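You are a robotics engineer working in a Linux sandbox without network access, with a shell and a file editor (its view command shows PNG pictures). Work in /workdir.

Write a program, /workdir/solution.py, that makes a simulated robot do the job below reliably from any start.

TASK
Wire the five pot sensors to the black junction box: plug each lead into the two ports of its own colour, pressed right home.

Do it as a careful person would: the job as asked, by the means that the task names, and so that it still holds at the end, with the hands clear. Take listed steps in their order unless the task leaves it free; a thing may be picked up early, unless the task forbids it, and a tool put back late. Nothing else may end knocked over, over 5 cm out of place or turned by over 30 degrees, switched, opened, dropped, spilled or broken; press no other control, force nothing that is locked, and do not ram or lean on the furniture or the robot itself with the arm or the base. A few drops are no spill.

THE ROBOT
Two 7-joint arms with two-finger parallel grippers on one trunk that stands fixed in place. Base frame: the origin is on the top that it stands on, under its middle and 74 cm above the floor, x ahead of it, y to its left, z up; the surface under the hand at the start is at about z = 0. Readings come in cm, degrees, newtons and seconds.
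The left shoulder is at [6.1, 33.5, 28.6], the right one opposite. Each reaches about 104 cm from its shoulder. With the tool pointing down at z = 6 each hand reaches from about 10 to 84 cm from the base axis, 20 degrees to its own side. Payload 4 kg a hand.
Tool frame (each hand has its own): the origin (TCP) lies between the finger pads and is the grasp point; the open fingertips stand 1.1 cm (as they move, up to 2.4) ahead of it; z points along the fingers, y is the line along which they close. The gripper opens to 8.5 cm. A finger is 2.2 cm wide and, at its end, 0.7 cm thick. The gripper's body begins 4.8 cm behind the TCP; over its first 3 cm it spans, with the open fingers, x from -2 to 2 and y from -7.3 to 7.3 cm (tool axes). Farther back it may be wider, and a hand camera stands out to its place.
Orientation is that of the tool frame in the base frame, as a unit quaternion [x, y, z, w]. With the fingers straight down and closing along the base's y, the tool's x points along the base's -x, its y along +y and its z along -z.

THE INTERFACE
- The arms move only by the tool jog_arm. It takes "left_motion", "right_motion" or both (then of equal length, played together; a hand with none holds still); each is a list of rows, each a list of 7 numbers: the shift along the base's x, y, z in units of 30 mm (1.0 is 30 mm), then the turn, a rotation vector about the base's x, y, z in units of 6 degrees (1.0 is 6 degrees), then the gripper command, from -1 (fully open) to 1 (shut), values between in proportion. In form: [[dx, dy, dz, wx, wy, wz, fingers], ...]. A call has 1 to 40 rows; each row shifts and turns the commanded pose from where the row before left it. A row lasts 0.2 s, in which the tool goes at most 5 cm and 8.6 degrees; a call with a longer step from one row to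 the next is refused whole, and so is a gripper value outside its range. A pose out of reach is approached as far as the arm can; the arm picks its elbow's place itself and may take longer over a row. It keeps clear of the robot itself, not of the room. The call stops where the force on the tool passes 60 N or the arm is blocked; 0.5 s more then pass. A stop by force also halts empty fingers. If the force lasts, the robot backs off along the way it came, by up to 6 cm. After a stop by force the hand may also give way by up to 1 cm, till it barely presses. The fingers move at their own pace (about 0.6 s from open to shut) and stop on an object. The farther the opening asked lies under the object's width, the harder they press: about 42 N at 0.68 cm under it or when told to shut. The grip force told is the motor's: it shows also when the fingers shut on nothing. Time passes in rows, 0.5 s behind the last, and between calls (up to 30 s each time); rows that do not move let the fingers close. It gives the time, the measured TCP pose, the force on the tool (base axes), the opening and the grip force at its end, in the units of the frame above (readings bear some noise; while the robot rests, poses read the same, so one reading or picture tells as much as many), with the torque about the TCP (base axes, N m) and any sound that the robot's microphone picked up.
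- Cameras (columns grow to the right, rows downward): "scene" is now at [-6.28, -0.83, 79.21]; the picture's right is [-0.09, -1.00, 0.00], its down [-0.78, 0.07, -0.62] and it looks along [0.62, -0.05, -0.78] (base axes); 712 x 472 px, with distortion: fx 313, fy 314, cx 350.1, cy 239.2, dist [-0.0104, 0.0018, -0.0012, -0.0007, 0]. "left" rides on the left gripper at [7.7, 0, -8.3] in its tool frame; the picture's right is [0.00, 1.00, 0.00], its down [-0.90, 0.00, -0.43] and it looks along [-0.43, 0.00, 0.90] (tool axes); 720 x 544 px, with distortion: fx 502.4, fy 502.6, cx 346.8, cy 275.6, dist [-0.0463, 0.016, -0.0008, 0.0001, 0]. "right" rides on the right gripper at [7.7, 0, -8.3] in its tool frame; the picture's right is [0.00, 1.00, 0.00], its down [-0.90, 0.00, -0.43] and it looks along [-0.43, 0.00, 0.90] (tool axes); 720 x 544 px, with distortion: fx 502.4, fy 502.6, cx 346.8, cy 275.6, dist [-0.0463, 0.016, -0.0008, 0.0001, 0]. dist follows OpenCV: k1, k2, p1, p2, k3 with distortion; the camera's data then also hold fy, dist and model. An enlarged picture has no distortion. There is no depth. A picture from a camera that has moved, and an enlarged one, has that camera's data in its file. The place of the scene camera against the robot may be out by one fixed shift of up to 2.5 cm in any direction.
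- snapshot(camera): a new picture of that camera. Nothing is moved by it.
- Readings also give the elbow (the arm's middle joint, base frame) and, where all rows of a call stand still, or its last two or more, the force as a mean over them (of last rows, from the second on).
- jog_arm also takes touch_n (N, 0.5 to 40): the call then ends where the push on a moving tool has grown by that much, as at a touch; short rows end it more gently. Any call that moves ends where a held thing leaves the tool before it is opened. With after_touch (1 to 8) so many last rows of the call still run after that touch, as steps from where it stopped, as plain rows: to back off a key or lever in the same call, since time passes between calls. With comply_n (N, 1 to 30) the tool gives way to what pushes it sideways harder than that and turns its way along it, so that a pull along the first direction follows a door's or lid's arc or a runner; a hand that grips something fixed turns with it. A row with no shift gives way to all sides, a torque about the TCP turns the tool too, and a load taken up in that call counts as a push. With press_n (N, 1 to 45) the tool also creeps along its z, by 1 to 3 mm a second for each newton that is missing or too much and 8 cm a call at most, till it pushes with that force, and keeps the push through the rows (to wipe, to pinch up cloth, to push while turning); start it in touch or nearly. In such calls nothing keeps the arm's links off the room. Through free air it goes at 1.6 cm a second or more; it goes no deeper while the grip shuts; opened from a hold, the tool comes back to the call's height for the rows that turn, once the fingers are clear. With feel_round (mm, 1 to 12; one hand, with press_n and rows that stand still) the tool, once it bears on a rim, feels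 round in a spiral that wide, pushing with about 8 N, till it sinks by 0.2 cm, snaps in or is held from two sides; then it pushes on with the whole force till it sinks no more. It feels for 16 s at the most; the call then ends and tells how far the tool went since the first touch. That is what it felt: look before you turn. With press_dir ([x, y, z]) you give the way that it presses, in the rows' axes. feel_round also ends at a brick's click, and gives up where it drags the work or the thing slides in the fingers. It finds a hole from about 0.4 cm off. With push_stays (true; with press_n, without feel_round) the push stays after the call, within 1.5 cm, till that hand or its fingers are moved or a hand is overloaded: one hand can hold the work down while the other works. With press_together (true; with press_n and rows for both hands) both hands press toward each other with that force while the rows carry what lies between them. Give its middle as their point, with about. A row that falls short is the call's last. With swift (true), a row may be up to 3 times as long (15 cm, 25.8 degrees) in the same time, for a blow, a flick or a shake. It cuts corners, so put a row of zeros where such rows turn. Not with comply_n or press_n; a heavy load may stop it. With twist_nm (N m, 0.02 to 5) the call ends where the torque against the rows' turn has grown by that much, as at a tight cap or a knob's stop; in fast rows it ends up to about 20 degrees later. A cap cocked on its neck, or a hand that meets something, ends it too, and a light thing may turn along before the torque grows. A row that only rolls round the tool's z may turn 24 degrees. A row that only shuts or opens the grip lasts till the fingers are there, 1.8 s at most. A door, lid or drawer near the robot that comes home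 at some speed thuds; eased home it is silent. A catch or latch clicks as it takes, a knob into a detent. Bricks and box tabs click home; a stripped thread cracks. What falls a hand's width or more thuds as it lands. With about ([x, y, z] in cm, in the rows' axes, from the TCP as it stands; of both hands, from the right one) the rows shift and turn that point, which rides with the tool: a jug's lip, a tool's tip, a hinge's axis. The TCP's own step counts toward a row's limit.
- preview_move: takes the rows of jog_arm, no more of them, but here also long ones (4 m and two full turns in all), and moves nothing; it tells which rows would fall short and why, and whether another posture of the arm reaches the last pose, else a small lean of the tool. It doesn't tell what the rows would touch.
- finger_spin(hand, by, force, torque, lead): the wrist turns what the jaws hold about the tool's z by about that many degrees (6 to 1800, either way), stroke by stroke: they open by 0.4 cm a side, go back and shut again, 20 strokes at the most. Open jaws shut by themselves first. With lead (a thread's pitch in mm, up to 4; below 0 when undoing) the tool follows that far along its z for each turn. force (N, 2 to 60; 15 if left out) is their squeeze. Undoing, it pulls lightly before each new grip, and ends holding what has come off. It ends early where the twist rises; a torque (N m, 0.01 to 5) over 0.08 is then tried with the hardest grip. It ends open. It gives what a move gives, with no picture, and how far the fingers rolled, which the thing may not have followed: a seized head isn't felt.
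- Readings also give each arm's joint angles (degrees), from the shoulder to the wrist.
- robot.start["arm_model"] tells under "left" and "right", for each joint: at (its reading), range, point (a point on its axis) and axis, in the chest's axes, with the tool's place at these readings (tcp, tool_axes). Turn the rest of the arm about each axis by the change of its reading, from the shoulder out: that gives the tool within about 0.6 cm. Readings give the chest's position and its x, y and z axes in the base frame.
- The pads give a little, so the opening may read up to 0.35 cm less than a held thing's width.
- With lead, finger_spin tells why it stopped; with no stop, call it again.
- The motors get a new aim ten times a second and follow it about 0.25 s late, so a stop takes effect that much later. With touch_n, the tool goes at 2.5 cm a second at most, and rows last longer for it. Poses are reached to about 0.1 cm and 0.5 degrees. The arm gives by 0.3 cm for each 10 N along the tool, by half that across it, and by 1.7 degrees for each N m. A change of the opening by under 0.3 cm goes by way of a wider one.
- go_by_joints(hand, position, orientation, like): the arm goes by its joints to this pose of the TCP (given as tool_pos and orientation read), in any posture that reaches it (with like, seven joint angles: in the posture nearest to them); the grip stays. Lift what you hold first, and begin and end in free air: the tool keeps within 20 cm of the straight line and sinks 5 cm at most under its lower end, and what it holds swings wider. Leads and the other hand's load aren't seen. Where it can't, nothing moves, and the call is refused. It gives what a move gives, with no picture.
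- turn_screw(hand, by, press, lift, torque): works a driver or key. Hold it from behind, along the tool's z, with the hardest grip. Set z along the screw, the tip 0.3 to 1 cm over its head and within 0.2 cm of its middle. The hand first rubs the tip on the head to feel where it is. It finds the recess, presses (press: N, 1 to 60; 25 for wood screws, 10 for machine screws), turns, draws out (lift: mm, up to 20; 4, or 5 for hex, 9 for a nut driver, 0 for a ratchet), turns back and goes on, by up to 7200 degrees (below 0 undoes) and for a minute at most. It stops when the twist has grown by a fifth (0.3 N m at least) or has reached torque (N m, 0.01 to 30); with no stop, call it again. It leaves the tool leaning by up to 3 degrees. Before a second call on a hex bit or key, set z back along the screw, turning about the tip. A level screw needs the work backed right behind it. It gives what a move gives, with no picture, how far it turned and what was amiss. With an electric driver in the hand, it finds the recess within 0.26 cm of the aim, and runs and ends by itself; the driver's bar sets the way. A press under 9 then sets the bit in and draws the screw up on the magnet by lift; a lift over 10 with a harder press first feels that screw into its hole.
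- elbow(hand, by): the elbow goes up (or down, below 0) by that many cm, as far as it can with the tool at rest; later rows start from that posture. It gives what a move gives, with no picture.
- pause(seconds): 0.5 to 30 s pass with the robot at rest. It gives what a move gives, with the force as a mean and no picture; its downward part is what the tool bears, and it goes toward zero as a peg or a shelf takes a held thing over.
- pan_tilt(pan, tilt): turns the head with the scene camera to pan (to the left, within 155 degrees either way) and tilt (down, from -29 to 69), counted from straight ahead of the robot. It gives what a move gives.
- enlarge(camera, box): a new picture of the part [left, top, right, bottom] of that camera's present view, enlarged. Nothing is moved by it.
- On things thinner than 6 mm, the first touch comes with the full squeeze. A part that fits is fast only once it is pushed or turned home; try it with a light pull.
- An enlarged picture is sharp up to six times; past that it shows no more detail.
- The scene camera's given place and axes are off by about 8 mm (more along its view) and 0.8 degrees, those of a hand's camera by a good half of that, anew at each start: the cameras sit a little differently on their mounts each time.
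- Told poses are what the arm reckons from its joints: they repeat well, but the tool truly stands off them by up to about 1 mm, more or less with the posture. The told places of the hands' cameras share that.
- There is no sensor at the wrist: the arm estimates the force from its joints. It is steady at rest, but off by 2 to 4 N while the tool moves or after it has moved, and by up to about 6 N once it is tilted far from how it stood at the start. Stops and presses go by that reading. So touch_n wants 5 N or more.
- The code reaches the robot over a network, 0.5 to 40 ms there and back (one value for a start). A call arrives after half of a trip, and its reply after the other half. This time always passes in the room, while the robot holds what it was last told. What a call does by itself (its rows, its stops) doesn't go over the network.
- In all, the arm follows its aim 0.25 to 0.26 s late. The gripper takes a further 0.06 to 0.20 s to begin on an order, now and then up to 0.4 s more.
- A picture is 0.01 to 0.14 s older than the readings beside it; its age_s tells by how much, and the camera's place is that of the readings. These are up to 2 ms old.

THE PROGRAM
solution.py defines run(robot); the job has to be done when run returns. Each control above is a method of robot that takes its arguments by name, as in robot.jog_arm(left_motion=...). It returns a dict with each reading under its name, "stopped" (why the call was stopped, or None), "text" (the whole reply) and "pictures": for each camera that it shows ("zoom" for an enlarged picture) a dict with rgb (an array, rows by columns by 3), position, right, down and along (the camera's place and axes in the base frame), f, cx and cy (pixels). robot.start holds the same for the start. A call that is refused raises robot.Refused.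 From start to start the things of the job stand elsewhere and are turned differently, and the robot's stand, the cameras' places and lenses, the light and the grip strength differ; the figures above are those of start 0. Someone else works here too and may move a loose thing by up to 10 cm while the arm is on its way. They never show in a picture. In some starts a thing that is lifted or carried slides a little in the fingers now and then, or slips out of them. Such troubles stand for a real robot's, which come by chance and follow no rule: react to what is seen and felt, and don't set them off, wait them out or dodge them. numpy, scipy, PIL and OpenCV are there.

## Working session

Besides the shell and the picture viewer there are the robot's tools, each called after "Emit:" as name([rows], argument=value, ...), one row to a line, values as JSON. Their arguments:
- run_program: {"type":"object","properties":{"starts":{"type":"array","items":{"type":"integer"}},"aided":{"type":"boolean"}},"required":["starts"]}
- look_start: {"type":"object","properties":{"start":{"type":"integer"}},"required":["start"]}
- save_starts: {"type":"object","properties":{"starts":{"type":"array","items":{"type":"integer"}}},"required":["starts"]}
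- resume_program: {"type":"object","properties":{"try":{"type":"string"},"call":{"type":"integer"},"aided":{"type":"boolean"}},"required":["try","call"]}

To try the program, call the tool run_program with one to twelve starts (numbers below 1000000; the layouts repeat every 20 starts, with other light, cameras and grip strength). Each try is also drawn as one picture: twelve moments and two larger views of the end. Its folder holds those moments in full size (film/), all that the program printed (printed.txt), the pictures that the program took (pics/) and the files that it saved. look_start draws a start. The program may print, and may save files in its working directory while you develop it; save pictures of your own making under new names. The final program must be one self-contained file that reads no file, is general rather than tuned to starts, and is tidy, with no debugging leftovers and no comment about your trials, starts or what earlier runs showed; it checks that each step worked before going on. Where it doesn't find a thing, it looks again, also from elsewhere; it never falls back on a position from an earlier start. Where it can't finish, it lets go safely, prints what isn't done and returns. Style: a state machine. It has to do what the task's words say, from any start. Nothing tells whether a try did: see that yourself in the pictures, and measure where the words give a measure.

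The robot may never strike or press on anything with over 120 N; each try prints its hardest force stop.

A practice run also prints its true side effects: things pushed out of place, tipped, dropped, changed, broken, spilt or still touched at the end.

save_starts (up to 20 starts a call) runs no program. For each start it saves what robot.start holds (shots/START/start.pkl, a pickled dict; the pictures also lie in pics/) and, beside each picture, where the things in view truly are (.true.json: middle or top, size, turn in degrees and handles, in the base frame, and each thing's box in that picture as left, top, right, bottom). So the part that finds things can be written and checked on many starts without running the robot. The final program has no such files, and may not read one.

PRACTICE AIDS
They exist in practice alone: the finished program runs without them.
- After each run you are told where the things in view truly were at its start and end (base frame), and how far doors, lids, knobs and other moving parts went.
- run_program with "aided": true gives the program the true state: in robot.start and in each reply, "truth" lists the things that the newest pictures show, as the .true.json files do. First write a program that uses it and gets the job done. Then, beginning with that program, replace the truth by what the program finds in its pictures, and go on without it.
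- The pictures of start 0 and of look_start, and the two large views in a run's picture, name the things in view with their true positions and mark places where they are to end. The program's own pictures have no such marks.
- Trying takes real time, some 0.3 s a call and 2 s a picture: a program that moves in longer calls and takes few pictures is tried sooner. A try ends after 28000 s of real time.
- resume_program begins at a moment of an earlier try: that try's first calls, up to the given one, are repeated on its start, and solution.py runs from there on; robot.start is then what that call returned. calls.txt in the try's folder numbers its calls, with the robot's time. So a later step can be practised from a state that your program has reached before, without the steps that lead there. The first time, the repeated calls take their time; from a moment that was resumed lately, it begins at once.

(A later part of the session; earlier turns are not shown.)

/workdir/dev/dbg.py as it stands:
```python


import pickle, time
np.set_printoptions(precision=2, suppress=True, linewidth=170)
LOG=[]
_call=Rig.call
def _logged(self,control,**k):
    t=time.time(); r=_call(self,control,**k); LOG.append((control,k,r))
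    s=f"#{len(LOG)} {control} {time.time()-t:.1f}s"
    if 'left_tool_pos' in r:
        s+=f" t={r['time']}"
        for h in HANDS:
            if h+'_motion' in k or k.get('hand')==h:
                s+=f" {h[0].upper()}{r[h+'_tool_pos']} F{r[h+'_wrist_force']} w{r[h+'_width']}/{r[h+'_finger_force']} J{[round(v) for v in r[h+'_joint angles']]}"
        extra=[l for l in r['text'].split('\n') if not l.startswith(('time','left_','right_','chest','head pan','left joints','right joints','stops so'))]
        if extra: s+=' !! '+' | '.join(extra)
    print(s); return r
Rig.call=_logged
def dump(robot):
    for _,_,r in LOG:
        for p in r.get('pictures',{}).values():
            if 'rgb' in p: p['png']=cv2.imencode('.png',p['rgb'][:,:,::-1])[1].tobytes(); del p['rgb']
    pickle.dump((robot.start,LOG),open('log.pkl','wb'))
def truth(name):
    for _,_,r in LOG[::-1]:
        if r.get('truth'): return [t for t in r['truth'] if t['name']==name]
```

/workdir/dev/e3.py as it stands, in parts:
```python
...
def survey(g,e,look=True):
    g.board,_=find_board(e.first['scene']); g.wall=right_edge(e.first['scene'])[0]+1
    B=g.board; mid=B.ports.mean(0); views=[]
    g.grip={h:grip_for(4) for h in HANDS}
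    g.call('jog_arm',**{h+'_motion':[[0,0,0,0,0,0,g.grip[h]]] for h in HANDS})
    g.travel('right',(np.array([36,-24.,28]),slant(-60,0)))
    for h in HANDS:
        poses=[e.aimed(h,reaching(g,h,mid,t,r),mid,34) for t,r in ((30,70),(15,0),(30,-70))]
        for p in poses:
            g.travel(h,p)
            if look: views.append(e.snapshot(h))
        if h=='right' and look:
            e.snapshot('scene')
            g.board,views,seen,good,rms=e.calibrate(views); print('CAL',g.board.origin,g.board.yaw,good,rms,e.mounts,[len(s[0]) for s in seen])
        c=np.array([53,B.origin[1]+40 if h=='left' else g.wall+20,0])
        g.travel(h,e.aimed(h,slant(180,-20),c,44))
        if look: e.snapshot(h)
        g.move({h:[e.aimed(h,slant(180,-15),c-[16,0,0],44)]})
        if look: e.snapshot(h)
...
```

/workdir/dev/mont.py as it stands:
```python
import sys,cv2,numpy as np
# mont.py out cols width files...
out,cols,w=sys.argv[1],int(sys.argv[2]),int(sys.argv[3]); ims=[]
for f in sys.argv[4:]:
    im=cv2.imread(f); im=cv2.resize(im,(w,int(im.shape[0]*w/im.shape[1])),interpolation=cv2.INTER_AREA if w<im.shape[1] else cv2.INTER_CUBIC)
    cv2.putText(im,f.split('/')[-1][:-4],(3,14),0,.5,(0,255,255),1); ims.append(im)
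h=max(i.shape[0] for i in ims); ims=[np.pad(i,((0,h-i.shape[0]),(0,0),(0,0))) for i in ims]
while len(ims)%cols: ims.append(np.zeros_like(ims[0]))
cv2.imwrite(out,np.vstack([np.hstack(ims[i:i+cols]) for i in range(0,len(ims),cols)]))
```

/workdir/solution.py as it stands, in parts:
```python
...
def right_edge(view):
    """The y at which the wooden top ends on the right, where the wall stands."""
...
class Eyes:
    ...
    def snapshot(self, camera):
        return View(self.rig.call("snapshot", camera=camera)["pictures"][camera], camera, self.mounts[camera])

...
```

Emit:
run_program(starts=[40,42,46,51], aided=true)

```text
start 40: the program ran to its end; ended at 70 s after 38 calls; force stops 0; side effects: none; picture: runs/010_start40/film.png
truly, at the start (base frame, cm): red lead middle [73.1, 46.2, 0.2]; red plug middle [64.2, 39.5, 0.7], turned 117.0 degrees; red plug middle [62.4, 43.1, 0.7], turned 117.0 degrees; yellow lead middle [66.5, -34.9, 0.3]; yellow plug middle [58.7, -43.9, 0.7], turned 129.0 degrees; yellow plug middle [55.5, -36.9, 0.7], turned 117.0 degrees; green lead middle [29.9, -36.4, 0.3]; green plug middle [30.1, -25.3, 0.7], turned -10.0 degrees; green plug middle [34.0, -26.1, 0.7], turned -10.0 degrees; blue lead middle [62.8, -46.7, 0.9]; blue plug middle [52.5, -48.7, 0.7], turned -57.0 degrees; blue plug middle [54.0, -40.6, 0.8], turned 139.0 degrees; white lead middle [59.5, 46.1, 0.3]; white plug middle [48.3, 46.4, 0.7], turned 55.0 degrees; white plug middle [50.8, 49.5, 0.7], turned 53.0 degrees; sensor bar middle [54.3, 4.0, 2.7], turned 95.0 degrees
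truly, at the end (base frame, cm): red lead middle [73.1, 46.2, 0.2]; red plug middle [64.2, 39.5, 0.7], turned 117.0 degrees; red plug middle [62.4, 43.1, 0.7], turned 117.0 degrees; yellow lead middle [66.5, -34.9, 0.3]; yellow plug middle [58.7, -43.9, 0.7], turned 129.0 degrees; yellow plug middle [55.5, -36.9, 0.7], turned 117.0 degrees; green lead middle [29.9, -36.4, 0.3]; green plug middle [30.1, -25.3, 0.7], turned -10.0 degrees; green plug middle [34.0, -26.1, 0.7], turned -10.0 degrees; blue lead middle [62.8, -46.7, 0.9]; blue plug middle [52.5, -48.7, 0.7], turned -57.0 degrees; blue plug middle [54.0, -40.6, 0.8], turned 139.0 degrees; white lead middle [59.5, 46.1, 0.3]; white plug middle [48.3, 46.4, 0.7], turned 55.0 degrees; white plug middle [50.8, 49.5, 0.7], turned 53.0 degrees
.1] w4.03/0.2 J[18, 3, 2, 109, 0, 68, 103]
#3 go_by_joints 6.6s t=11.0 L[46.76, 8.22, 25.08] F[-0.3, -1.8, 0.6] w4.03/0.2 J[33, 9, 0, 116, 5, 25, 62]
#4 snapshot 1.8s
#5 go_by_joints 4.9s t=14.8 L[55.31, 6.97, 27.82] F[1.2, -1.6, 0.5] w4.03/0.0 J[29, 25, 2, 82, -1, 58, 1]
#6 snapshot 2.5s
#7 go_by_joints 4.6s t=18.5 L[49.87, 13.48, 25.25] F[-0.1, -2.6, -0.1] w4.03/0.0 J[25, 9, 4, 116, -9, 26, -56]
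#8 snapshot 1.9s
#9 go_by_joints 6.1s t=23.4 L[47.63, 45.3, 33.59] F[0.5, -0.5, -0.8] w4.03/0.1 J[-14, 4, 9, 101, -10, 57, 26]
#10 snapshot 2.7s
#11 jog_arm 1.9s t=24.9 L[34.48, 45.32, 33.92] F[-0.7, -1.9, -0.6] w4.03/0.1 J[-23, -10, 7, 111, -7, 66, 32]
#12 snapshot 1.8s
#13 go_by_joints 10.5s t=33.8 R[51.01, -3.28, 25.05] F[-2.5, 0.8, -0.6] w4.03/0.1 J[34, 17, 3, 106, -8, 27, -59]
#14 snapshot 2.7s
#15 go_by_joints 5.0s t=37.6 R[55.63, 3.75, 27.79] F[-1.4, 1.3, -0.8] w4.03/0.0 J[37, 33, 1, 68, -1, 64, 1]
#16 snapshot 1.4s
#17 go_by_joints 4.7s t=41.5 R[47.54, 1.5, 25.13] F[-2.5, -1.8, -1.0] w4.03/0.1 J[42, 17, 2, 106, 2, 27, 64]
#18 snapshot 2.5s
#19 snapshot 1.8s
CAL [54.32  3.88  0.  ] 5.184718109420656 {'left': 3, 'right': 3} 0.5767248496914686 {'left': array([-0.03, -0.02, -0.42, -0.01,  0.  ,  0.01]), 'right': array([ 0.13, -0.64, -0.93, -0.01,  0.  ,  0.  ]), 'scene': array([0., 0., 0., 0., 0., 0.])} [8, 9, 9, 10, 9, 8]
#20 go_by_joints 4.1s t=47.9 R[47.59, -36.12, 33.47] F[-2.2, 1.5, -2.2] w4.03/0.0 J[9, 1, 15, 104, -3, 55, 7]
#21 snapshot 1.6s
#22 jog_arm 1.3s t=49.4 R[34.44, -36.06, 33.83] F[-2.0, 0.1, -0.1] w4.03/0.0 J[8, -15, 12, 115, 2, 65, 3]
#23 snapshot 1.3s
{'[54.3, 4.0, 2.7]': {'name': 'sensor bar', 'centre': [54.3, 4.0, 2.7], 'size': [33.0, 22.0, 5.4], 'yaw': 95.0, 'tilt': 0, 'foot_top_z': [0.0, 5.4]}}
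#24 go_by_joints 5.7s t=56.7 R[32.05, -23.18, 14.88] F[0.4, 0.6, -1.0] w4.03/0.1 J[33, 14, 4, 126, 11, 45, -127]
#25 snapshot 1.9s
#26 enlarge 0.9s
#27 go_by_joints 6.1s t=64.6 R[54.55, -40.42, 14.9] F[-0.5, 0.2, -1.2] w4.03/0.0 J[-10, 28, 1, 102, -3, 40, 12]
#28 snapshot 1.8s
#29 enlarge 0.9s
#30 go_by_joints 0.9s t=65.7 R[50.73, -44.71, 14.95] F[-2.1, 2.1, -0.8] w4.03/0.0 J[-17, 25, 0, 108, -5, 38, 20]
#31 snapshot 1.2s
#32 enlarge 0.9s
#33 go_by_joints 3.5s t=68.5 L[60.81, 41.08, 14.88] F[-1.1, -0.5, 1.1] w4.03/0.0 J[-8, 35, 2, 89, -4, 46, 12]
#34 snapshot 1.4s
#35 enlarge 1.3s
#36 go_by_joints 2.1s t=70.2 L[47.03, 47.78, 14.93] F[2.0, -0.3, -0.2] w4.03/0.1 J[-22, 23, 1, 112, -8, 37, 29]
#37 snapshot 2.6s
#38 enlarge 1.5s
T1 1798029056.130107

start 42: the program ran to its end; ended at 69 s after 38 calls; force stops 0; side effects: none; picture: runs/010_start42/film.png
truly, at the start (base frame, cm): red lead middle [73.3, 54.8, 0.2]; red plug middle [62.5, 52.4, 0.7], turned 91.0 degrees; red plug middle [62.3, 56.4, 0.7], turned 92.0 degrees; yellow lead middle [73.4, -32.6, 0.2]; yellow plug middle [62.9, -29.0, 0.7], turned 64.0 degrees; yellow plug middle [64.9, -25.5, 0.7], turned 59.0 degrees; green lead middle [47.3, -27.3, 0.3]; green plug middle [39.5, -19.4, 0.7], turned 36.0 degrees; green plug middle [42.8, -17.2, 0.7], turned 36.0 degrees; blue lead middle [69.7, -44.6, 0.3]; blue plug middle [59.0, -41.6, 0.7], turned 65.0 degrees; blue plug middle [60.8, -38.0, 0.7], turned 65.0 degrees; white lead middle [70.6, 65.9, 0.3]; white plug middle [60.3, 61.9, 0.7], turned 103.0 degrees; white plug middle [59.6, 65.8, 0.7], turned 103.0 degrees; sensor bar middle [53.0, 17.0, 2.7], turned 105.0 degrees
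truly, at the end (base frame, cm): red lead middle [73.3, 54.8, 0.2]; red plug middle [62.5, 52.4, 0.7], turned 91.0 degrees; red plug middle [62.3, 56.4, 0.7], turned 92.0 degrees; yellow lead middle [73.4, -32.6, 0.2]; yellow plug middle [62.9, -29.0, 0.7], turned 64.0 degrees; yellow plug middle [64.9, -25.5, 0.7], turned 59.0 degrees; green lead middle [47.3, -27.3, 0.3]; green plug middle [39.5, -19.4, 0.7], turned 36.0 degrees; green plug middle [42.8, -17.2, 0.7], turned 36.0 degrees; blue lead middle [69.7, -44.6, 0.3]; blue plug middle [59.0, -41.6, 0.7], turned 65.0 degrees; blue plug middle [60.8, -38.0, 0.7], turned 65.0 degrees; white lead middle [70.6, 65.9, 0.3]; white plug middle [60.3, 61.9, 0.7], turned 103.0 degrees; white plug middle [59.6, 65.8, 0.7], turned 103.0 degrees
0.0 J[14, 3, -2, 109, 0, 68, 103]
#3 go_by_joints 7.2s t=9.8 L[41.05, 20.12, 25.17] F[-0.7, 0.8, -1.4] w4.03/0.0 J[18, -4, -5, 131, 9, 24, 55]
#4 snapshot 3.0s
#5 go_by_joints 4.4s t=13.3 L[49.51, 20.87, 27.88] F[-2.3, -0.8, -0.7] w4.03/0.1 J[21, 11, 6, 102, -2, 52, 2]
#6 snapshot 1.7s
#7 go_by_joints 4.4s t=16.7 L[42.71, 26.01, 25.23] F[-0.8, 0.0, -1.2] w4.03/0.0 J[-2, -5, -8, 131, -12, 25, -51]
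#8 snapshot 2.6s
#9 go_by_joints 7.2s t=22.4 L[47.62, 59.42, 33.62] F[-0.9, 0.3, -0.7] w4.03/0.1 J[-35, 14, 7, 89, -17, 64, 47]
#10 snapshot 2.5s
#11 jog_arm 2.7s t=24.5 L[34.64, 59.45, 33.95] F[-2.1, 0.8, 0.1] w4.03/0.1 J[-42, 4, 11, 99, -14, 69, 57]
#12 snapshot 1.6s
#13 go_by_joints 11.2s t=33.5 R[47.51, 9.95, 25.13] F[-1.2, -1.2, 1.6] w4.03/0.1 J[47, 23, 4, 96, -7, 31, -60]
#14 snapshot 2.7s
#15 go_by_joints 5.0s t=37.4 R[50.48, 17.79, 27.77] F[-0.9, 1.3, 1.0] w4.03/0.2 J[49, 42, 1, 52, -1, 71, 1]
#16 snapshot 1.8s
#17 go_by_joints 5.4s t=41.4 R[43.05, 13.78, 25.15] F[-1.0, -0.2, 1.5] w4.03/0.1 J[52, 23, -1, 96, 4, 31, 63]
#18 snapshot 2.1s
#19 snapshot 1.2s
CAL [52.98 16.93  0.  ] 14.950403164271561 {'left': 3, 'right': 3} 0.49689165614074715 {'left': array([ 0.13, -0.43,  0.52, -0.  , -0.  , -0.  ]), 'right': array([ 0.12,  0.15, -1.62, -0.  , -0.01,  0.01]), 'scene': array([0., 0., 0., 0., 0., 0.])} [9, 10, 10, 9, 10, 10]
#20 go_by_joints 4.4s t=48.4 R[47.48, -24.27, 33.49] F[0.0, -0.3, 0.0] w4.03/0.2 J[26, 2, 10, 103, 6, 56, -17]
#21 snapshot 1.8s
#22 jog_arm 1.3s t=50.0 R[34.46, -24.26, 33.88] F[-1.0, -0.9, 1.0] w4.03/0.0 J[28, -12, 4, 113, 8, 65, -27]
#23 snapshot 1.5s
{'[53.0, 17.0, 2.7]': {'name': 'sensor bar', 'centre': [53.0, 17.0, 2.7], 'size': [33.0, 22.0, 5.4], 'yaw': 105.0, 'tilt': 0, 'foot_top_z': [0.0, 5.4]}}
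#24 go_by_joints 4.9s t=55.8 R[41.17, -15.71, 14.83] F[-1.4, -1.6, 1.9] w4.03/0.0 J[35, 26, 3, 106, 9, 54, -128]
#25 snapshot 1.6s
#26 enlarge 1.0s
#27 go_by_joints 5.3s t=62.6 R[61.36, -27.3, 14.9] F[-0.9, 0.4, 0.8] w4.03/0.0 J[7, 35, 1, 89, 0, 46, -6]
#28 snapshot 1.8s
#29 enlarge 1.0s
#30 go_by_joints 1.6s t=64.0 R[57.35, -35.28, 14.92] F[-1.8, -0.4, 0.3] w4.03/0.1 J[-3, 30, 0, 98, -1, 42, 4]
#31 snapshot 1.7s
#32 enlarge 1.0s
#33 go_by_joints 3.4s t=67.1 L[59.95, 54.44, 14.96] F[-1.4, -0.7, -0.9] w4.03/0.1 J[-22, 38, 3, 82, -7, 50, 28]
#34 snapshot 1.5s
#35 enlarge 2.0s
#36 go_by_joints 2.4s t=69.2 L[57.43, 63.77, 14.94] F[-1.8, -1.4, 0.9] w4.03/0.1 J[-32, 41, 3, 77, -9, 54, 39]
#37 snapshot 2.2s
#38 enlarge 1.1s
T1 1798029060.5119164

start 46: the program ran to its end; ended at 70 s after 38 calls; force stops 0; side effects: none; picture: runs/010_start46/film.png
truly, at the start (base frame, cm): red lead middle [74.2, 34.1, 0.2]; red plug middle [64.3, 29.1, 0.7], turned 103.0 degrees; red plug middle [63.2, 33.0, 0.7], turned 104.0 degrees; yellow lead middle [64.4, -47.4, 0.4]; yellow plug middle [54.4, -42.6, 0.7], turned 15.0 degrees; yellow plug middle [56.7, -39.4, 0.7], turned 58.0 degrees; green lead middle [37.9, -38.3, 0.3]; green plug middle [35.3, -27.5, 0.7], turned 5.0 degrees; green plug middle [39.2, -27.3, 0.7], turned 5.0 degrees; blue lead middle [60.8, -53.0, 0.3]; blue plug middle [50.1, -55.9, 0.7], turned 97.0 degrees; blue plug middle [49.8, -51.9, 0.7], turned 97.0 degrees; white lead middle [55.9, 47.6, 0.3]; white plug middle [44.9, 47.1, 0.7], turned 84.0 degrees; white plug middle [45.4, 51.0, 0.7], turned 84.0 degrees; sensor bar middle [53.4, -0.9, 2.7], turned 95.0 degrees
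truly, at the end (base frame, cm): red lead middle [74.2, 34.1, 0.2]; red plug middle [64.3, 29.1, 0.7], turned 103.0 degrees; red plug middle [63.2, 33.0, 0.7], turned 104.0 degrees; yellow lead middle [64.4, -47.4, 0.4]; yellow plug middle [54.4, -42.6, 0.7], turned 15.0 degrees; yellow plug middle [56.7, -39.4, 0.7], turned 58.0 degrees; green lead middle [37.9, -38.3, 0.3]; green plug middle [35.3, -27.5, 0.7], turned 5.0 degrees; green plug middle [39.2, -27.3, 0.7], turned 5.0 degrees; blue lead middle [60.8, -53.0, 0.3]; blue plug middle [50.1, -55.9, 0.7], turned 97.0 degrees; blue plug middle [49.8, -51.9, 0.7], turned 97.0 degrees; white lead middle [55.9, 47.6, 0.3]; white plug middle [44.9, 47.1, 0.7], turned 84.0 degrees; white plug middle [45.4, 51.0, 0.7], turned 84.0 degrees
, -1.4, -0.2] w4.04/0.0 J[16, 3, 0, 109, 0, 68, 104]
#3 go_by_joints 7.2s t=10.0 L[46.54, 5.04, 25.12] F[-1.3, -0.2, -1.1] w4.04/0.1 J[34, 11, -2, 114, 6, 25, 62]
#4 snapshot 2.0s
#5 go_by_joints 4.7s t=13.8 L[54.91, 3.25, 27.87] F[-0.2, 0.5, -1.4] w4.04/0.0 J[32, 27, 2, 79, -1, 59, 2]
#6 snapshot 2.6s
#7 go_by_joints 5.5s t=17.6 L[49.84, 10.0, 25.25] F[-1.3, 0.6, -2.6] w4.04/0.1 J[29, 11, 4, 114, -9, 26, -57]
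#8 snapshot 1.8s
#9 go_by_joints 5.9s t=22.2 L[47.59, 41.34, 33.61] F[-0.6, -0.2, -1.0] w4.04/0.0 J[-2, 2, 13, 103, -7, 56, 18]
#10 snapshot 2.3s
#11 jog_arm 1.9s t=23.6 L[34.49, 41.37, 33.93] F[0.2, 0.1, -1.1] w4.04/0.0 J[-4, -13, 14, 114, -2, 65, 19]
#12 snapshot 1.9s
#13 go_by_joints 10.6s t=32.5 R[50.18, -6.99, 25.08] F[-0.1, 0.8, 1.1] w4.04/0.1 J[33, 13, 5, 111, -9, 26, -57]
#14 snapshot 2.7s
#15 go_by_joints 4.2s t=36.2 R[55.02, -0.01, 27.72] F[0.6, 0.0, 1.1] w4.04/0.0 J[34, 29, 0, 75, 0, 61, 1]
#16 snapshot 1.5s
#17 go_by_joints 4.9s t=40.1 R[46.8, -2.01, 25.16] F[0.6, 0.9, 0.9] w4.04/0.1 J[39, 14, 1, 110, 4, 27, 62]
#18 snapshot 2.1s
#19 snapshot 1.3s
CAL [53.38 -0.93  0.  ] 5.193375455545807 {'left': 3, 'right': 3} 0.5049525310810938 {'left': array([ 0.84,  0.25, -1.16, -0.01, -0.  ,  0.01]), 'right': array([-0.34, -0.  , -0.98, -0.01,  0.  ,  0.01]), 'scene': array([0., 0., 0., 0., 0., 0.])} [8, 10, 9, 10, 9, 8]
#20 go_by_joints 3.8s t=46.2 R[47.63, -39.25, 33.54] F[1.1, 0.4, 0.9] w4.04/0.1 J[3, 1, 15, 104, -6, 56, 15]
#21 snapshot 1.8s
#22 jog_arm 1.3s t=47.6 R[34.5, -39.19, 33.82] F[0.1, 0.5, 1.0] w4.04/0.0 J[2, -14, 14, 114, 0, 64, 12]
#23 snapshot 1.5s
{'[53.4, -0.9, 2.7]': {'name': 'sensor bar', 'centre': [53.4, -0.9, 2.7], 'size': [33.0, 22.0, 5.4], 'yaw': 95.0, 'tilt': 0, 'foot_top_z': [0.0, 5.4]}}
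#24 go_by_joints 6.8s t=55.0 R[37.21, -24.9, 14.92] F[0.5, -1.2, 2.5] w4.04/0.1 J[26, 18, 3, 120, 11, 47, -120]
#25 snapshot 1.7s
#26 enlarge 0.9s
#27 go_by_joints 6.7s t=62.6 R[53.04, -40.94, 14.82] F[-0.1, -0.1, 0.6] w4.04/0.0 J[-11, 27, 0, 105, -3, 39, 14]
#28 snapshot 2.5s
#29 enlarge 0.9s
#30 go_by_joints 2.1s t=64.3 R[47.48, -50.28, 14.91] F[1.6, -0.2, 0.7] w4.04/0.1 J[-26, 24, 0, 109, -8, 38, 32]
#31 snapshot 1.5s
#32 enlarge 1.3s
#33 go_by_joints 3.7s t=67.4 L[61.2, 30.91, 14.9] F[0.3, 0.8, 0.4] w4.04/0.0 J[4, 35, 2, 90, -1, 46, -1]
#34 snapshot 1.4s
#35 enlarge 1.1s
#36 go_by_joints 2.9s t=70.0 L[42.56, 48.92, 14.97] F[0.3, -0.2, 0.1] w4.04/0.0 J[-27, 19, 0, 118, -8, 34, 34]
#37 snapshot 2.1s
#38 enlarge 1.2s
T1 1798029064.706789

start 51: the program ran to its end; ended at 77 s after 38 calls; force stops 0; side effects: none; picture: runs/010_start51/film.png
truly, at the start (base frame, cm): red lead middle [52.6, 46.8, 0.4]; red plug middle [44.6, 39.0, 0.7], turned 107.0 degrees; red plug middle [42.4, 42.4, 0.7], turned 126.0 degrees; yellow lead middle [65.2, -38.3, 0.3]; yellow plug middle [54.8, -42.3, 0.7], turned 102.0 degrees; yellow plug middle [54.1, -38.3, 0.7], turned 103.0 degrees; green lead middle [31.7, -54.2, 0.3]; green plug middle [27.1, -44.1, 0.7], turned 16.0 degrees; green plug middle [31.0, -43.2, 0.7], turned 16.0 degrees; blue lead middle [75.5, -62.7, 0.0]; blue plug middle [64.4, -63.3, 0.7], turned 72.0 degrees; blue plug middle [64.9, -59.3, 0.7], turned 75.0 degrees; white lead middle [48.6, 41.1, 0.3]; white plug middle [40.8, 33.2, 0.7], turned 127.0 degrees; white plug middle [38.5, 36.5, 0.7], turned 127.0 degrees; sensor bar middle [50.5, -2.6, 2.7], turned 66.0 degrees
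truly, at the end (base frame, cm): red lead middle [52.6, 46.8, 0.4]; red plug middle [44.6, 39.0, 0.7], turned 107.0 degrees; red plug middle [42.4, 42.4, 0.7], turned 126.0 degrees; yellow lead middle [65.2, -38.3, 0.3]; yellow plug middle [54.8, -42.3, 0.7], turned 102.0 degrees; yellow plug middle [54.1, -38.3, 0.7], turned 103.0 degrees; green lead middle [31.7, -54.2, 0.3]; green plug middle [27.1, -44.1, 0.7], turned 16.0 degrees; green plug middle [31.0, -43.2, 0.7], turned 16.0 degrees; blue lead middle [75.5, -62.7, 0.0]; blue plug middle [64.4, -63.3, 0.7], turned 72.0 degrees; blue plug middle [64.9, -59.3, 0.7], turned 75.0 degrees; white lead middle [48.6, 41.1, 0.3]; white plug middle [40.8, 33.2, 0.7], turned 127.0 degrees; white plug middle [38.5, 36.5, 0.7], turned 127.0 degrees; sensor bar middle [50.5, -2.6, 2.7], turned 66.0 degrees
5, 1.2] w4.03/0.1 J[23, 3, 7, 109, 0, 68, 104]
#3 go_by_joints 7.0s t=19.4 L[41.12, 4.48, 25.13] F[1.8, -0.9, -2.4] w4.03/0.1 J[42, 6, 1, 120, 5, 24, 61]
#4 snapshot 2.1s
#5 go_by_joints 5.5s t=23.2 L[49.32, 2.21, 27.81] F[2.6, -1.6, -0.8] w4.03/0.0 J[37, 21, 2, 87, -2, 56, 2]
#6 snapshot 2.9s
#7 go_by_joints 4.6s t=26.8 L[44.73, 9.35, 25.24] F[2.0, -1.0, -1.7] w4.03/0.2 J[32, 6, 3, 120, -10, 24, -55]
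#8 snapshot 1.6s
#9 go_by_joints 6.0s t=31.2 L[47.65, 41.44, 33.63] F[2.3, -1.4, -2.3] w4.03/0.1 J[-7, 2, 9, 103, -7, 56, 18]
#10 snapshot 2.2s
#11 jog_arm 1.8s t=32.6 L[34.51, 41.41, 33.89] F[1.0, -1.2, -1.1] w4.03/0.0 J[-15, -12, 6, 113, -5, 65, 22]
#12 snapshot 1.6s
#13 go_by_joints 11.6s t=41.3 R[44.74, -8.53, 25.07] F[-0.7, -0.7, 0.2] w4.03/0.0 J[34, 7, 4, 120, -10, 24, -54]
#14 snapshot 3.0s
#15 go_by_joints 4.1s t=44.9 R[49.32, -1.44, 27.74] F[-0.3, 0.6, -0.2] w4.03/0.0 J[34, 22, -2, 86, 0, 57, 0]
#16 snapshot 1.2s
#17 go_by_joints 2.7s t=48.7 R[41.25, -3.76, 25.12] F[0.8, -0.3, 0.6] w4.03/0.1 J[39, 7, -2, 119, 6, 24, 60]
#18 snapshot 1.6s
#19 snapshot 1.0s
CAL [50.53 -2.67  0.  ] -24.68963043675438 {'left': 3, 'right': 3} 0.6321161683757842 {'left': array([-0.32,  0.15,  0.01, -0.  , -0.01,  0.  ]), 'right': array([ 0.22, -0.15, -0.31, -0.02, -0.  ,  0.  ]), 'scene': array([0., 0., 0., 0., 0., 0.])} [8, 10, 9, 10, 9, 9]
#20 go_by_joints 6.0s t=55.9 R[47.54, -29.34, 33.5] F[0.2, 1.3, 1.0] w4.03/0.1 J[24, 1, 18, 104, 2, 55, -7]
#21 snapshot 1.6s
#22 jog_arm 1.3s t=57.3 R[34.37, -29.23, 33.81] F[0.2, -0.2, 0.3] w4.03/0.0 J[25, -15, 11, 115, 7, 65, -16]
#23 snapshot 1.3s
{'[50.5, -2.6, 2.7]': {'name': 'sensor bar', 'centre': [50.5, -2.6, 2.7], 'size': [33.0, 22.0, 5.4], 'yaw': 66.0, 'tilt': 0, 'foot_top_z': [0.0, 5.4]}}
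#24 go_by_joints 4.2s t=63.6 R[29.03, -38.66, 14.18] F[0.0, 0.7, 1.3] w4.03/0.0 J[16, 10, 4, 139, 30, 40, -126]
#25 snapshot 1.7s
#26 enlarge 0.9s
#27 go_by_joints 9.0s t=71.4 R[51.91, -40.3, 14.86] F[0.4, 0.9, 1.2] w4.03/0.1 J[-10, 25, 1, 107, -3, 38, 13]
#28 snapshot 2.5s
#29 enlarge 1.5s
#30 go_by_joints 2.1s t=73.1 R[62.13, -40.23, 14.83] F[-0.4, -0.1, 0.1] w4.03/0.1 J[-7, 36, 2, 86, -3, 48, 10]
#31 snapshot 1.5s
#32 enlarge 1.0s
#33 go_by_joints 2.8s t=75.6 L[41.06, 40.6, 14.91] F[1.3, -1.3, -0.8] w4.03/0.1 J[-12, 14, 3, 126, -7, 30, 21]
#34 snapshot 1.5s
#35 enlarge 1.6s
#36 go_by_joints 1.9s t=77.1 L[37.12, 34.78, 14.92] F[1.8, -1.2, -0.4] w4.03/0.1 J[-2, 9, 3, 133, -3, 28, 7]
#37 snapshot 2.0s
#38 enlarge 1.1s
T1 1798029071.528298
```

```bash
cd /workdir
python - <<'EOF'
s=open('dev/dbg.py').read()
s=s.replace("    print(s); return r","    note(s); return r").replace("LOG=[]","LOG=[]\ndef note(*a):\n    with open('dbg.txt','a') as f: print(*a,file=f)")
open('dev/dbg.py','w').write(s)
s=open('dev/e3.py').read()
s=s.replace("print(","note(")
s=s.replace("        if look: e.snapshot(h)\n        g.move","        if look:\n            v=e.snapshot(h)\n            if h=='right': note('EDGE',g.wall,right_edge(v)); g.wall=right_edge(v)[0]-1\n        g.move")
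open('dev/e3.py','w').write(s)
EOF
cat src/*.py dev/dbg.py dev/e3.py > solution.py
python dev/mont.py view/a.png 5 380 $(for s in 40 42 46 51; do for n in 010_left 021_right 029_zoom 032_zoom 038_zoom; do echo runs/010_start$s/pics/$n.png; done; done)
```

```text
[ WARN:0@0.031] global loadsave.cpp:275 findDecoder imread_('runs/010_start40/pics/021_right.png'): can't open/read file: check file path/integrity
Traceback (most recent call last):
  File "/workdir/dev/mont.py", line 5, in <module>
    im=cv2.imread(f); im=cv2.resize(im,(w,int(im.shape[0]*w/im.shape[1])),interpolation=cv2.INTER_AREA if w<im.shape[1] else cv2.INTER_CUBIC)
                                              ^^^^^^^^
AttributeError: 'NoneType' object has no attribute 'shape'
```

View /workdir/view/a.png

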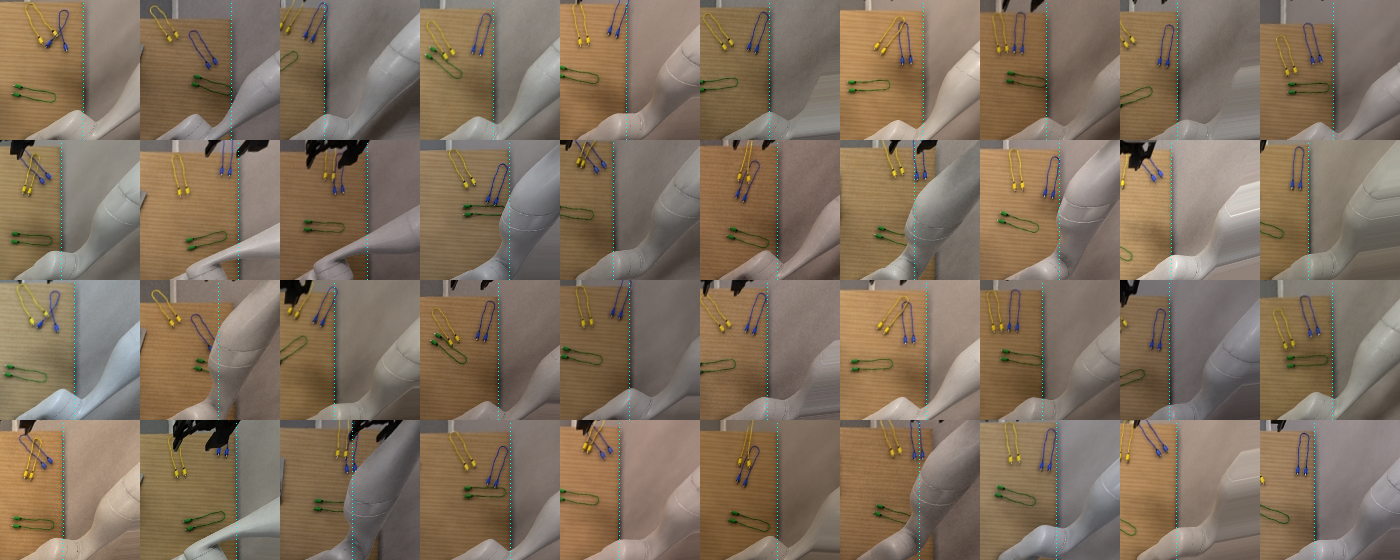

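Emit:
run_program(starts=[43,47,50,52,53,54,55,58], aided=true)

```text
start 43: the program ran to its end; ended at 68 s after 38 calls; force stops 0; side effects: none; picture: runs/011_start43/film.png
truly, at the start (base frame, cm): red lead middle [48.9, 36.0, 0.3]; red plug middle [37.8, 34.8, 0.7], turned 87.0 degrees; red plug middle [38.1, 38.8, 0.7], turned 88.0 degrees; yellow lead middle [61.2, -30.2, 0.3]; yellow plug middle [52.8, -37.3, 0.7], turned 122.0 degrees; yellow plug middle [50.8, -33.9, 0.7], turned 125.0 degrees; green lead middle [46.1, -35.3, 0.3]; green plug middle [50.9, -25.7, 0.7], turned -29.0 degrees; green plug middle [54.3, -27.7, 0.7], turned -28.0 degrees; blue lead middle [64.2, -52.5, 0.3]; blue plug middle [53.2, -51.4, 0.7], turned 76.0 degrees; blue plug middle [54.3, -47.5, 0.7], turned 76.0 degrees; white lead middle [57.8, 40.5, 0.3]; white plug middle [47.3, 43.9, 0.7], turned 63.0 degrees; white plug middle [49.2, 47.4, 0.7], turned 63.0 degrees; sensor bar middle [52.7, 5.2, 2.7], turned 82.0 degrees
truly, at the end (base frame, cm): red lead middle [48.9, 36.0, 0.3]; red plug middle [37.8, 34.8, 0.7], turned 87.0 degrees; red plug middle [38.1, 38.8, 0.7], turned 88.0 degrees; yellow lead middle [61.2, -30.2, 0.3]; yellow plug middle [52.8, -37.3, 0.7], turned 122.0 degrees; yellow plug middle [50.8, -33.9, 0.7], turned 125.0 degrees; green lead middle [46.1, -35.3, 0.3]; green plug middle [50.9, -25.7, 0.7], turned -29.0 degrees; green plug middle [54.3, -27.7, 0.7], turned -28.0 degrees; blue lead middle [64.2, -52.5, 0.3]; blue plug middle [53.2, -51.4, 0.7], turned 76.0 degrees; blue plug middle [54.3, -47.5, 0.7], turned 76.0 degrees; white lead middle [57.8, 40.5, 0.3]; white plug middle [47.3, 43.9, 0.7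], turned 63.0 degrees; white plug middle [49.2, 47.4, 0.7], turned 63.0 degrees; sensor bar middle [52.7, 5.2, 2.7], turned 82.0 degrees

start 47: the program ran to its end; ended at 65 s after 38 calls; force stops 0; side effects: none; picture: runs/011_start47/film.png
truly, at the start (base frame, cm): red lead middle [51.2, 49.7, 0.3]; red plug middle [43.9, 41.4, 0.7], turned 130.0 degrees; red plug middle [41.4, 44.6, 0.7], turned 132.0 degrees; yellow lead middle [66.2, -28.8, 0.3]; yellow plug middle [55.8, -32.4, 0.7], turned 100.0 degrees; yellow plug middle [55.2, -28.5, 0.7], turned 101.0 degrees; green lead middle [40.1, -44.7, 0.3]; green plug middle [39.8, -33.7, 0.7], turned -8.0 degrees; green plug middle [43.8, -34.3, 0.7], turned -8.0 degrees; blue lead middle [66.6, -39.1, 0.3]; blue plug middle [55.5, -40.2, 0.7], turned 87.0 degrees; blue plug middle [55.9, -36.2, 0.7], turned 87.0 degrees; white lead middle [56.4, 59.0, 0.3]; white plug middle [47.7, 52.2, 0.7], turned 125.0 degrees; white plug middle [45.9, 55.6, 0.7], turned 120.0 degrees; sensor bar middle [53.1, 10.0, 2.7], turned 97.0 degrees
truly, at the end (base frame, cm): red lead middle [51.2, 49.7, 0.3]; red plug middle [43.9, 41.4, 0.7], turned 130.0 degrees; red plug middle [41.4, 44.6, 0.7], turned 132.0 degrees; yellow lead middle [66.2, -28.8, 0.3]; yellow plug middle [55.8, -32.4, 0.7], turned 100.0 degrees; yellow plug middle [55.2, -28.5, 0.7], turned 101.0 degrees; green lead middle [40.1, -44.7, 0.3]; green plug middle [39.8, -33.7, 0.7], turned -8.0 degrees; green plug middle [43.8, -34.3, 0.7], turned -8.0 degrees; blue lead middle [66.6, -39.1, 0.3]; blue plug middle [55.5, -40.2, 0.7], turned 87.0 degrees; blue plug middle [55.9, -36.2, 0.7], turned 87.0 degrees;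 white lead middle [56.4, 59.0, 0.3]; white plug middle [47.7, 52.2, 0.7], turned 125.0 degrees; white plug middle [45.9, 55.6, 0.7], turned 120.0 degrees

start 50: the program ran to its end; ended at 69 s after 38 calls; force stops 0; side effects: none; picture: runs/011_start50/film.png
truly, at the start (base frame, cm): red lead middle [71.3, 51.9, 0.3]; red plug middle [62.7, 44.9, 0.7], turned 121.0 degrees; red plug middle [60.8, 48.4, 0.7], turned 121.0 degrees; yellow lead middle [62.6, -38.6, 0.5]; yellow plug middle [51.7, -36.9, 0.7], turned 73.0 degrees; yellow plug middle [52.6, -34.1, 0.7], turned 68.0 degrees; green lead middle [27.9, -40.3, 0.3]; green plug middle [26.9, -29.2, 0.7], turned -3.0 degrees; green plug middle [30.8, -29.6, 0.7], turned -3.0 degrees; blue lead middle [66.3, -37.6, 0.4]; blue plug middle [59.2, -46.3, 0.7], turned 42.0 degrees; blue plug middle [56.8, -43.2, 0.7], turned 41.0 degrees; white lead middle [50.6, 63.6, 0.3]; white plug middle [40.2, 59.7, 0.7], turned 102.0 degrees; white plug middle [39.5, 63.6, 0.7], turned 102.0 degrees; sensor bar middle [51.2, 11.3, 2.7], turned 98.0 degrees
truly, at the end (base frame, cm): red lead middle [71.3, 51.9, 0.3]; red plug middle [62.7, 44.9, 0.7], turned 121.0 degrees; red plug middle [60.8, 48.4, 0.7], turned 121.0 degrees; yellow lead middle [62.6, -38.6, 0.5]; yellow plug middle [51.7, -36.9, 0.7], turned 73.0 degrees; yellow plug middle [52.6, -34.1, 0.7], turned 68.0 degrees; green lead middle [27.9, -40.3, 0.3]; green plug middle [26.9, -29.2, 0.7], turned -3.0 degrees; green plug middle [30.8, -29.6, 0.7], turned -3.0 degrees; blue lead middle [66.3, -37.6, 0.4]; blue plug middle [59.2, -46.3, 0.7], turned 42.0 degrees; blue plug middle [56.8, -43.2, 0.7], turned 41.0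 degrees; white lead middle [50.6, 63.6, 0.3]; white plug middle [40.2, 59.7, 0.7], turned 102.0 degrees; white plug middle [39.5, 63.6, 0.7], turned 102.0 degrees

start 52: the program ran to its end; ended at 76 s after 38 calls; force stops 0; side effects: none; picture: runs/011_start52/film.png
truly, at the start (base frame, cm): red lead middle [49.0, 37.4, 0.5]; red plug middle [40.7, 30.3, 0.7], turned 120.0 degrees; red plug middle [38.7, 33.3, 0.7], turned 128.0 degrees; yellow lead middle [72.7, -49.4, 0.2]; yellow plug middle [61.7, -50.4, 0.7], turned 87.0 degrees; yellow plug middle [62.0, -46.4, 0.7], turned 86.0 degrees; green lead middle [36.4, -48.0, 0.3]; green plug middle [35.1, -37.1, 0.7], turned -2.0 degrees; green plug middle [39.1, -37.3, 0.7], turned -2.0 degrees; blue lead middle [65.7, -53.6, 0.3]; blue plug middle [55.1, -55.1, 0.7], turned 99.0 degrees; blue plug middle [54.6, -51.1, 0.7], turned 100.0 degrees; white lead middle [48.4, 42.0, 0.5]; white plug middle [38.4, 46.9, 0.7], turned 48.0 degrees; white plug middle [40.8, 50.0, 0.7], turned 51.0 degrees; sensor bar middle [49.8, -3.2, 2.7], turned 86.0 degrees
truly, at the end (base frame, cm): red lead middle [49.0, 37.4, 0.5]; red plug middle [40.7, 30.3, 0.7], turned 120.0 degrees; red plug middle [38.7, 33.3, 0.7], turned 128.0 degrees; yellow lead middle [72.7, -49.4, 0.2]; yellow plug middle [61.7, -50.4, 0.7], turned 87.0 degrees; yellow plug middle [62.0, -46.4, 0.7], turned 86.0 degrees; green lead middle [36.4, -48.0, 0.3]; green plug middle [35.1, -37.1, 0.7], turned -2.0 degrees; green plug middle [39.1, -37.3, 0.7], turned -2.0 degrees; blue lead middle [65.7, -53.6, 0.3]; blue plug middle [55.1, -55.1, 0.7], turned 99.0 degrees; blue plug middle [54.6, -51.1, 0.7],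 turned 100.0 degrees; white lead middle [48.4, 42.0, 0.5]; white plug middle [38.4, 46.9, 0.7], turned 48.0 degrees; white plug middle [40.8, 50.0, 0.7], turned 51.0 degrees

start 53: the program ran to its end; ended at 68 s after 38 calls; force stops 0; side effects: none; picture: runs/011_start53/film.png
truly, at the start (base frame, cm): red lead middle [67.1, 46.1, 0.3]; red plug middle [58.0, 39.8, 0.7], turned 117.0 degrees; red plug middle [56.4, 43.4, 0.7], turned 117.0 degrees; yellow lead middle [67.5, -38.4, 0.3]; yellow plug middle [58.5, -44.9, 0.7], turned 117.0 degrees; yellow plug middle [56.8, -41.3, 0.7], turned 117.0 degrees; green lead middle [44.7, -52.7, 0.3]; green plug middle [42.6, -41.9, 0.7], turned 6.0 degrees; green plug middle [46.6, -41.6, 0.7], turned 7.0 degrees; blue lead middle [59.5, -57.6, 0.3]; blue plug middle [48.6, -55.7, 0.7], turned 72.0 degrees; blue plug middle [50.0, -52.0, 0.7], turned 72.0 degrees; white lead middle [49.5, 51.4, 0.3]; white plug middle [38.5, 49.5, 0.7], turned 91.0 degrees; white plug middle [38.6, 53.5, 0.7], turned 91.0 degrees; sensor bar middle [53.3, 0.5, 2.7], turned 77.0 degrees
truly, at the end (base frame, cm): red lead middle [67.1, 46.1, 0.3]; red plug middle [58.0, 39.8, 0.7], turned 117.0 degrees; red plug middle [56.4, 43.4, 0.7], turned 117.0 degrees; yellow lead middle [67.5, -38.4, 0.3]; yellow plug middle [58.5, -44.9, 0.7], turned 117.0 degrees; yellow plug middle [56.8, -41.3, 0.7], turned 117.0 degrees; green lead middle [44.7, -52.7, 0.3]; green plug middle [42.6, -41.9, 0.7], turned 6.0 degrees; green plug middle [46.6, -41.6, 0.7], turned 7.0 degrees; blue lead middle [59.5, -57.6, 0.3]; blue plug middle [48.6, -55.7, 0.7], turned 72.0 degrees; blue plug middle [50.0, -52.0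, 0.7], turned 72.0 degrees; white lead middle [49.5, 51.4, 0.3]; white plug middle [38.5, 49.5, 0.7], turned 91.0 degrees; white plug middle [38.6, 53.5, 0.7], turned 91.0 degrees

start 54: the program ran to its end; ended at 67 s after 38 calls; force stops 0; side effects: none; picture: runs/011_start54/film.png
truly, at the start (base frame, cm): red lead middle [53.4, 57.1, 0.3]; red plug middle [42.3, 57.8, 0.7], turned 78.0 degrees; red plug middle [43.3, 61.7, 0.7], turned 78.0 degrees; yellow lead middle [73.8, -36.3, 0.5]; yellow plug middle [63.4, -32.8, 0.7], turned 51.0 degrees; yellow plug middle [64.5, -30.6, 0.7], turned -21.0 degrees; green lead middle [39.8, -30.0, 0.3]; green plug middle [39.4, -19.0, 0.7], turned -7.0 degrees; green plug middle [43.4, -19.6, 0.7], turned -7.0 degrees; blue lead middle [70.8, -35.3, 0.3]; blue plug middle [62.9, -43.1, 0.7], turned 123.0 degrees; blue plug middle [60.5, -39.5, 0.7], turned 123.0 degrees; white lead middle [71.5, 67.7, 0.3]; white plug middle [61.6, 62.6, 0.7], turned 109.0 degrees; white plug middle [60.5, 66.4, 0.7], turned 109.0 degrees; sensor bar middle [49.9, 13.1, 2.7], turned 103.0 degrees
truly, at the end (base frame, cm): red lead middle [53.4, 57.1, 0.3]; red plug middle [42.3, 57.8, 0.7], turned 78.0 degrees; red plug middle [43.3, 61.7, 0.7], turned 78.0 degrees; yellow lead middle [73.8, -36.3, 0.5]; yellow plug middle [63.4, -32.8, 0.7], turned 51.0 degrees; yellow plug middle [64.5, -30.6, 0.7], turned -21.0 degrees; green lead middle [39.8, -30.0, 0.3]; green plug middle [39.4, -19.0, 0.7], turned -7.0 degrees; green plug middle [43.4, -19.6, 0.7], turned -7.0 degrees; blue lead middle [70.8, -35.3, 0.3]; blue plug middle [62.9, -43.1, 0.7], turned 123.0 degrees; blue plug middle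 [60.5, -39.5, 0.7], turned 123.0 degrees; white lead middle [71.5, 67.7, 0.3]; white plug middle [61.6, 62.6, 0.7], turned 109.0 degrees; white plug middle [60.5, 66.4, 0.7], turned 109.0 degrees

start 55: the program ran to its end; ended at 67 s after 38 calls; force stops 0; side effects: none; picture: runs/011_start55/film.png
truly, at the start (base frame, cm): red lead middle [67.9, 45.4, 0.4]; red plug middle [58.9, 37.8, 0.7], turned 126.0 degrees; red plug middle [58.0, 42.2, 0.7], turned 38.0 degrees; yellow lead middle [69.0, -42.2, 1.5]; yellow plug middle [57.9, -43.2, 0.7], turned -84.0 degrees; yellow plug middle [58.9, -38.7, 0.7], turned -103.0 degrees; green lead middle [28.5, -46.0, 0.3]; green plug middle [29.7, -35.0, 0.7], turned -15.0 degrees; green plug middle [33.5, -36.1, 0.7], turned -15.0 degrees; blue lead middle [59.6, -44.0, 0.3]; blue plug middle [48.6, -41.4, 0.7], turned 71.0 degrees; blue plug middle [50.6, -38.0, 0.7], turned 70.0 degrees; white lead middle [58.2, 49.0, 1.4]; white plug middle [48.2, 53.0, 0.7], turned 63.0 degrees; white plug middle [49.8, 55.8, 0.7], turned 48.0 degrees; sensor bar middle [55.0, 3.7, 2.7], turned 91.0 degrees
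truly, at the end (base frame, cm): red lead middle [67.9, 45.4, 0.4]; red plug middle [58.9, 37.8, 0.7], turned 126.0 degrees; red plug middle [58.0, 42.2, 0.7], turned 38.0 degrees; yellow lead middle [69.0, -42.2, 1.5]; yellow plug middle [57.9, -43.2, 0.7], turned -84.0 degrees; yellow plug middle [58.9, -38.7, 0.7], turned -103.0 degrees; green lead middle [28.5, -46.0, 0.3]; green plug middle [29.7, -35.0, 0.7], turned -15.0 degrees; green plug middle [33.5, -36.1, 0.7], turned -15.0 degrees; blue lead middle [59.6, -44.0, 0.3]; blue plug middle [48.6, -41.4, 0.7], turned 71.0 degrees; blue plug middle [50.6, -38.0, 0.7], turned 70.0 degrees; white lead middle [58.2, 49.0, 1.4]; white plug middle [48.2, 53.0, 0.7], turned 63.0 degrees; white plug middle [49.8, 55.8, 0.7], turned 48.0 degrees

start 58: the program ran to its end; ended at 70 s after 38 calls; force stops 0; side effects: none; picture: runs/011_start58/film.png
truly, at the start (base frame, cm): red lead middle [70.8, 63.1, 0.3]; red plug middle [63.1, 55.0, 0.7], turned 128.0 degrees; red plug middle [60.8, 58.2, 0.7], turned 128.0 degrees; yellow lead middle [68.1, -22.8, 0.3]; yellow plug middle [57.1, -23.3, 0.7], turned 84.0 degrees; yellow plug middle [57.6, -19.3, 0.7], turned 84.0 degrees; green lead middle [24.1, -20.8, 0.3]; green plug middle [28.0, -10.5, 0.7], turned -29.0 degrees; green plug middle [31.4, -12.5, 0.7], turned -29.0 degrees; blue lead middle [70.0, -34.3, 0.3]; blue plug middle [62.0, -42.0, 0.7], turned 125.0 degrees; blue plug middle [59.8, -38.7, 0.7], turned 125.0 degrees; white lead middle [49.4, 67.2, 0.3]; white plug middle [39.7, 61.8, 0.7], turned 110.0 degrees; white plug middle [38.5, 65.6, 0.7], turned 110.0 degrees; sensor bar middle [51.5, 14.2, 2.7], turned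 111.0 degrees
truly, at the end (base frame, cm): red lead middle [70.8, 63.1, 0.3]; red plug middle [63.1, 55.0, 0.7], turned 128.0 degrees; red plug middle [60.8, 58.2, 0.7], turned 128.0 degrees; yellow lead middle [68.1, -22.8, 0.3]; yellow plug middle [57.1, -23.3, 0.7], turned 84.0 degrees; yellow plug middle [57.6, -19.3, 0.7], turned 84.0 degrees; green lead middle [24.1, -20.8, 0.3]; green plug middle [28.0, -10.5, 0.7], turned -29.0 degrees; green plug middle [31.4, -12.5, 0.7], turned -29.0 degrees; blue lead middle [70.0, -34.3, 0.3]; blue plug middle [62.0, -42.0, 0.7], turned 125.0 degrees; blue plug middle [59.8, -38.7, 0.7], turned 125.0 degrees; white lead middle [49.4, 67.2, 0.3]; white plug middle [39.7, 61.8, 0.7], turned 110.0 degrees; white plug middle [38.5, 65.6, 0.7], turned 110.0 degrees
```

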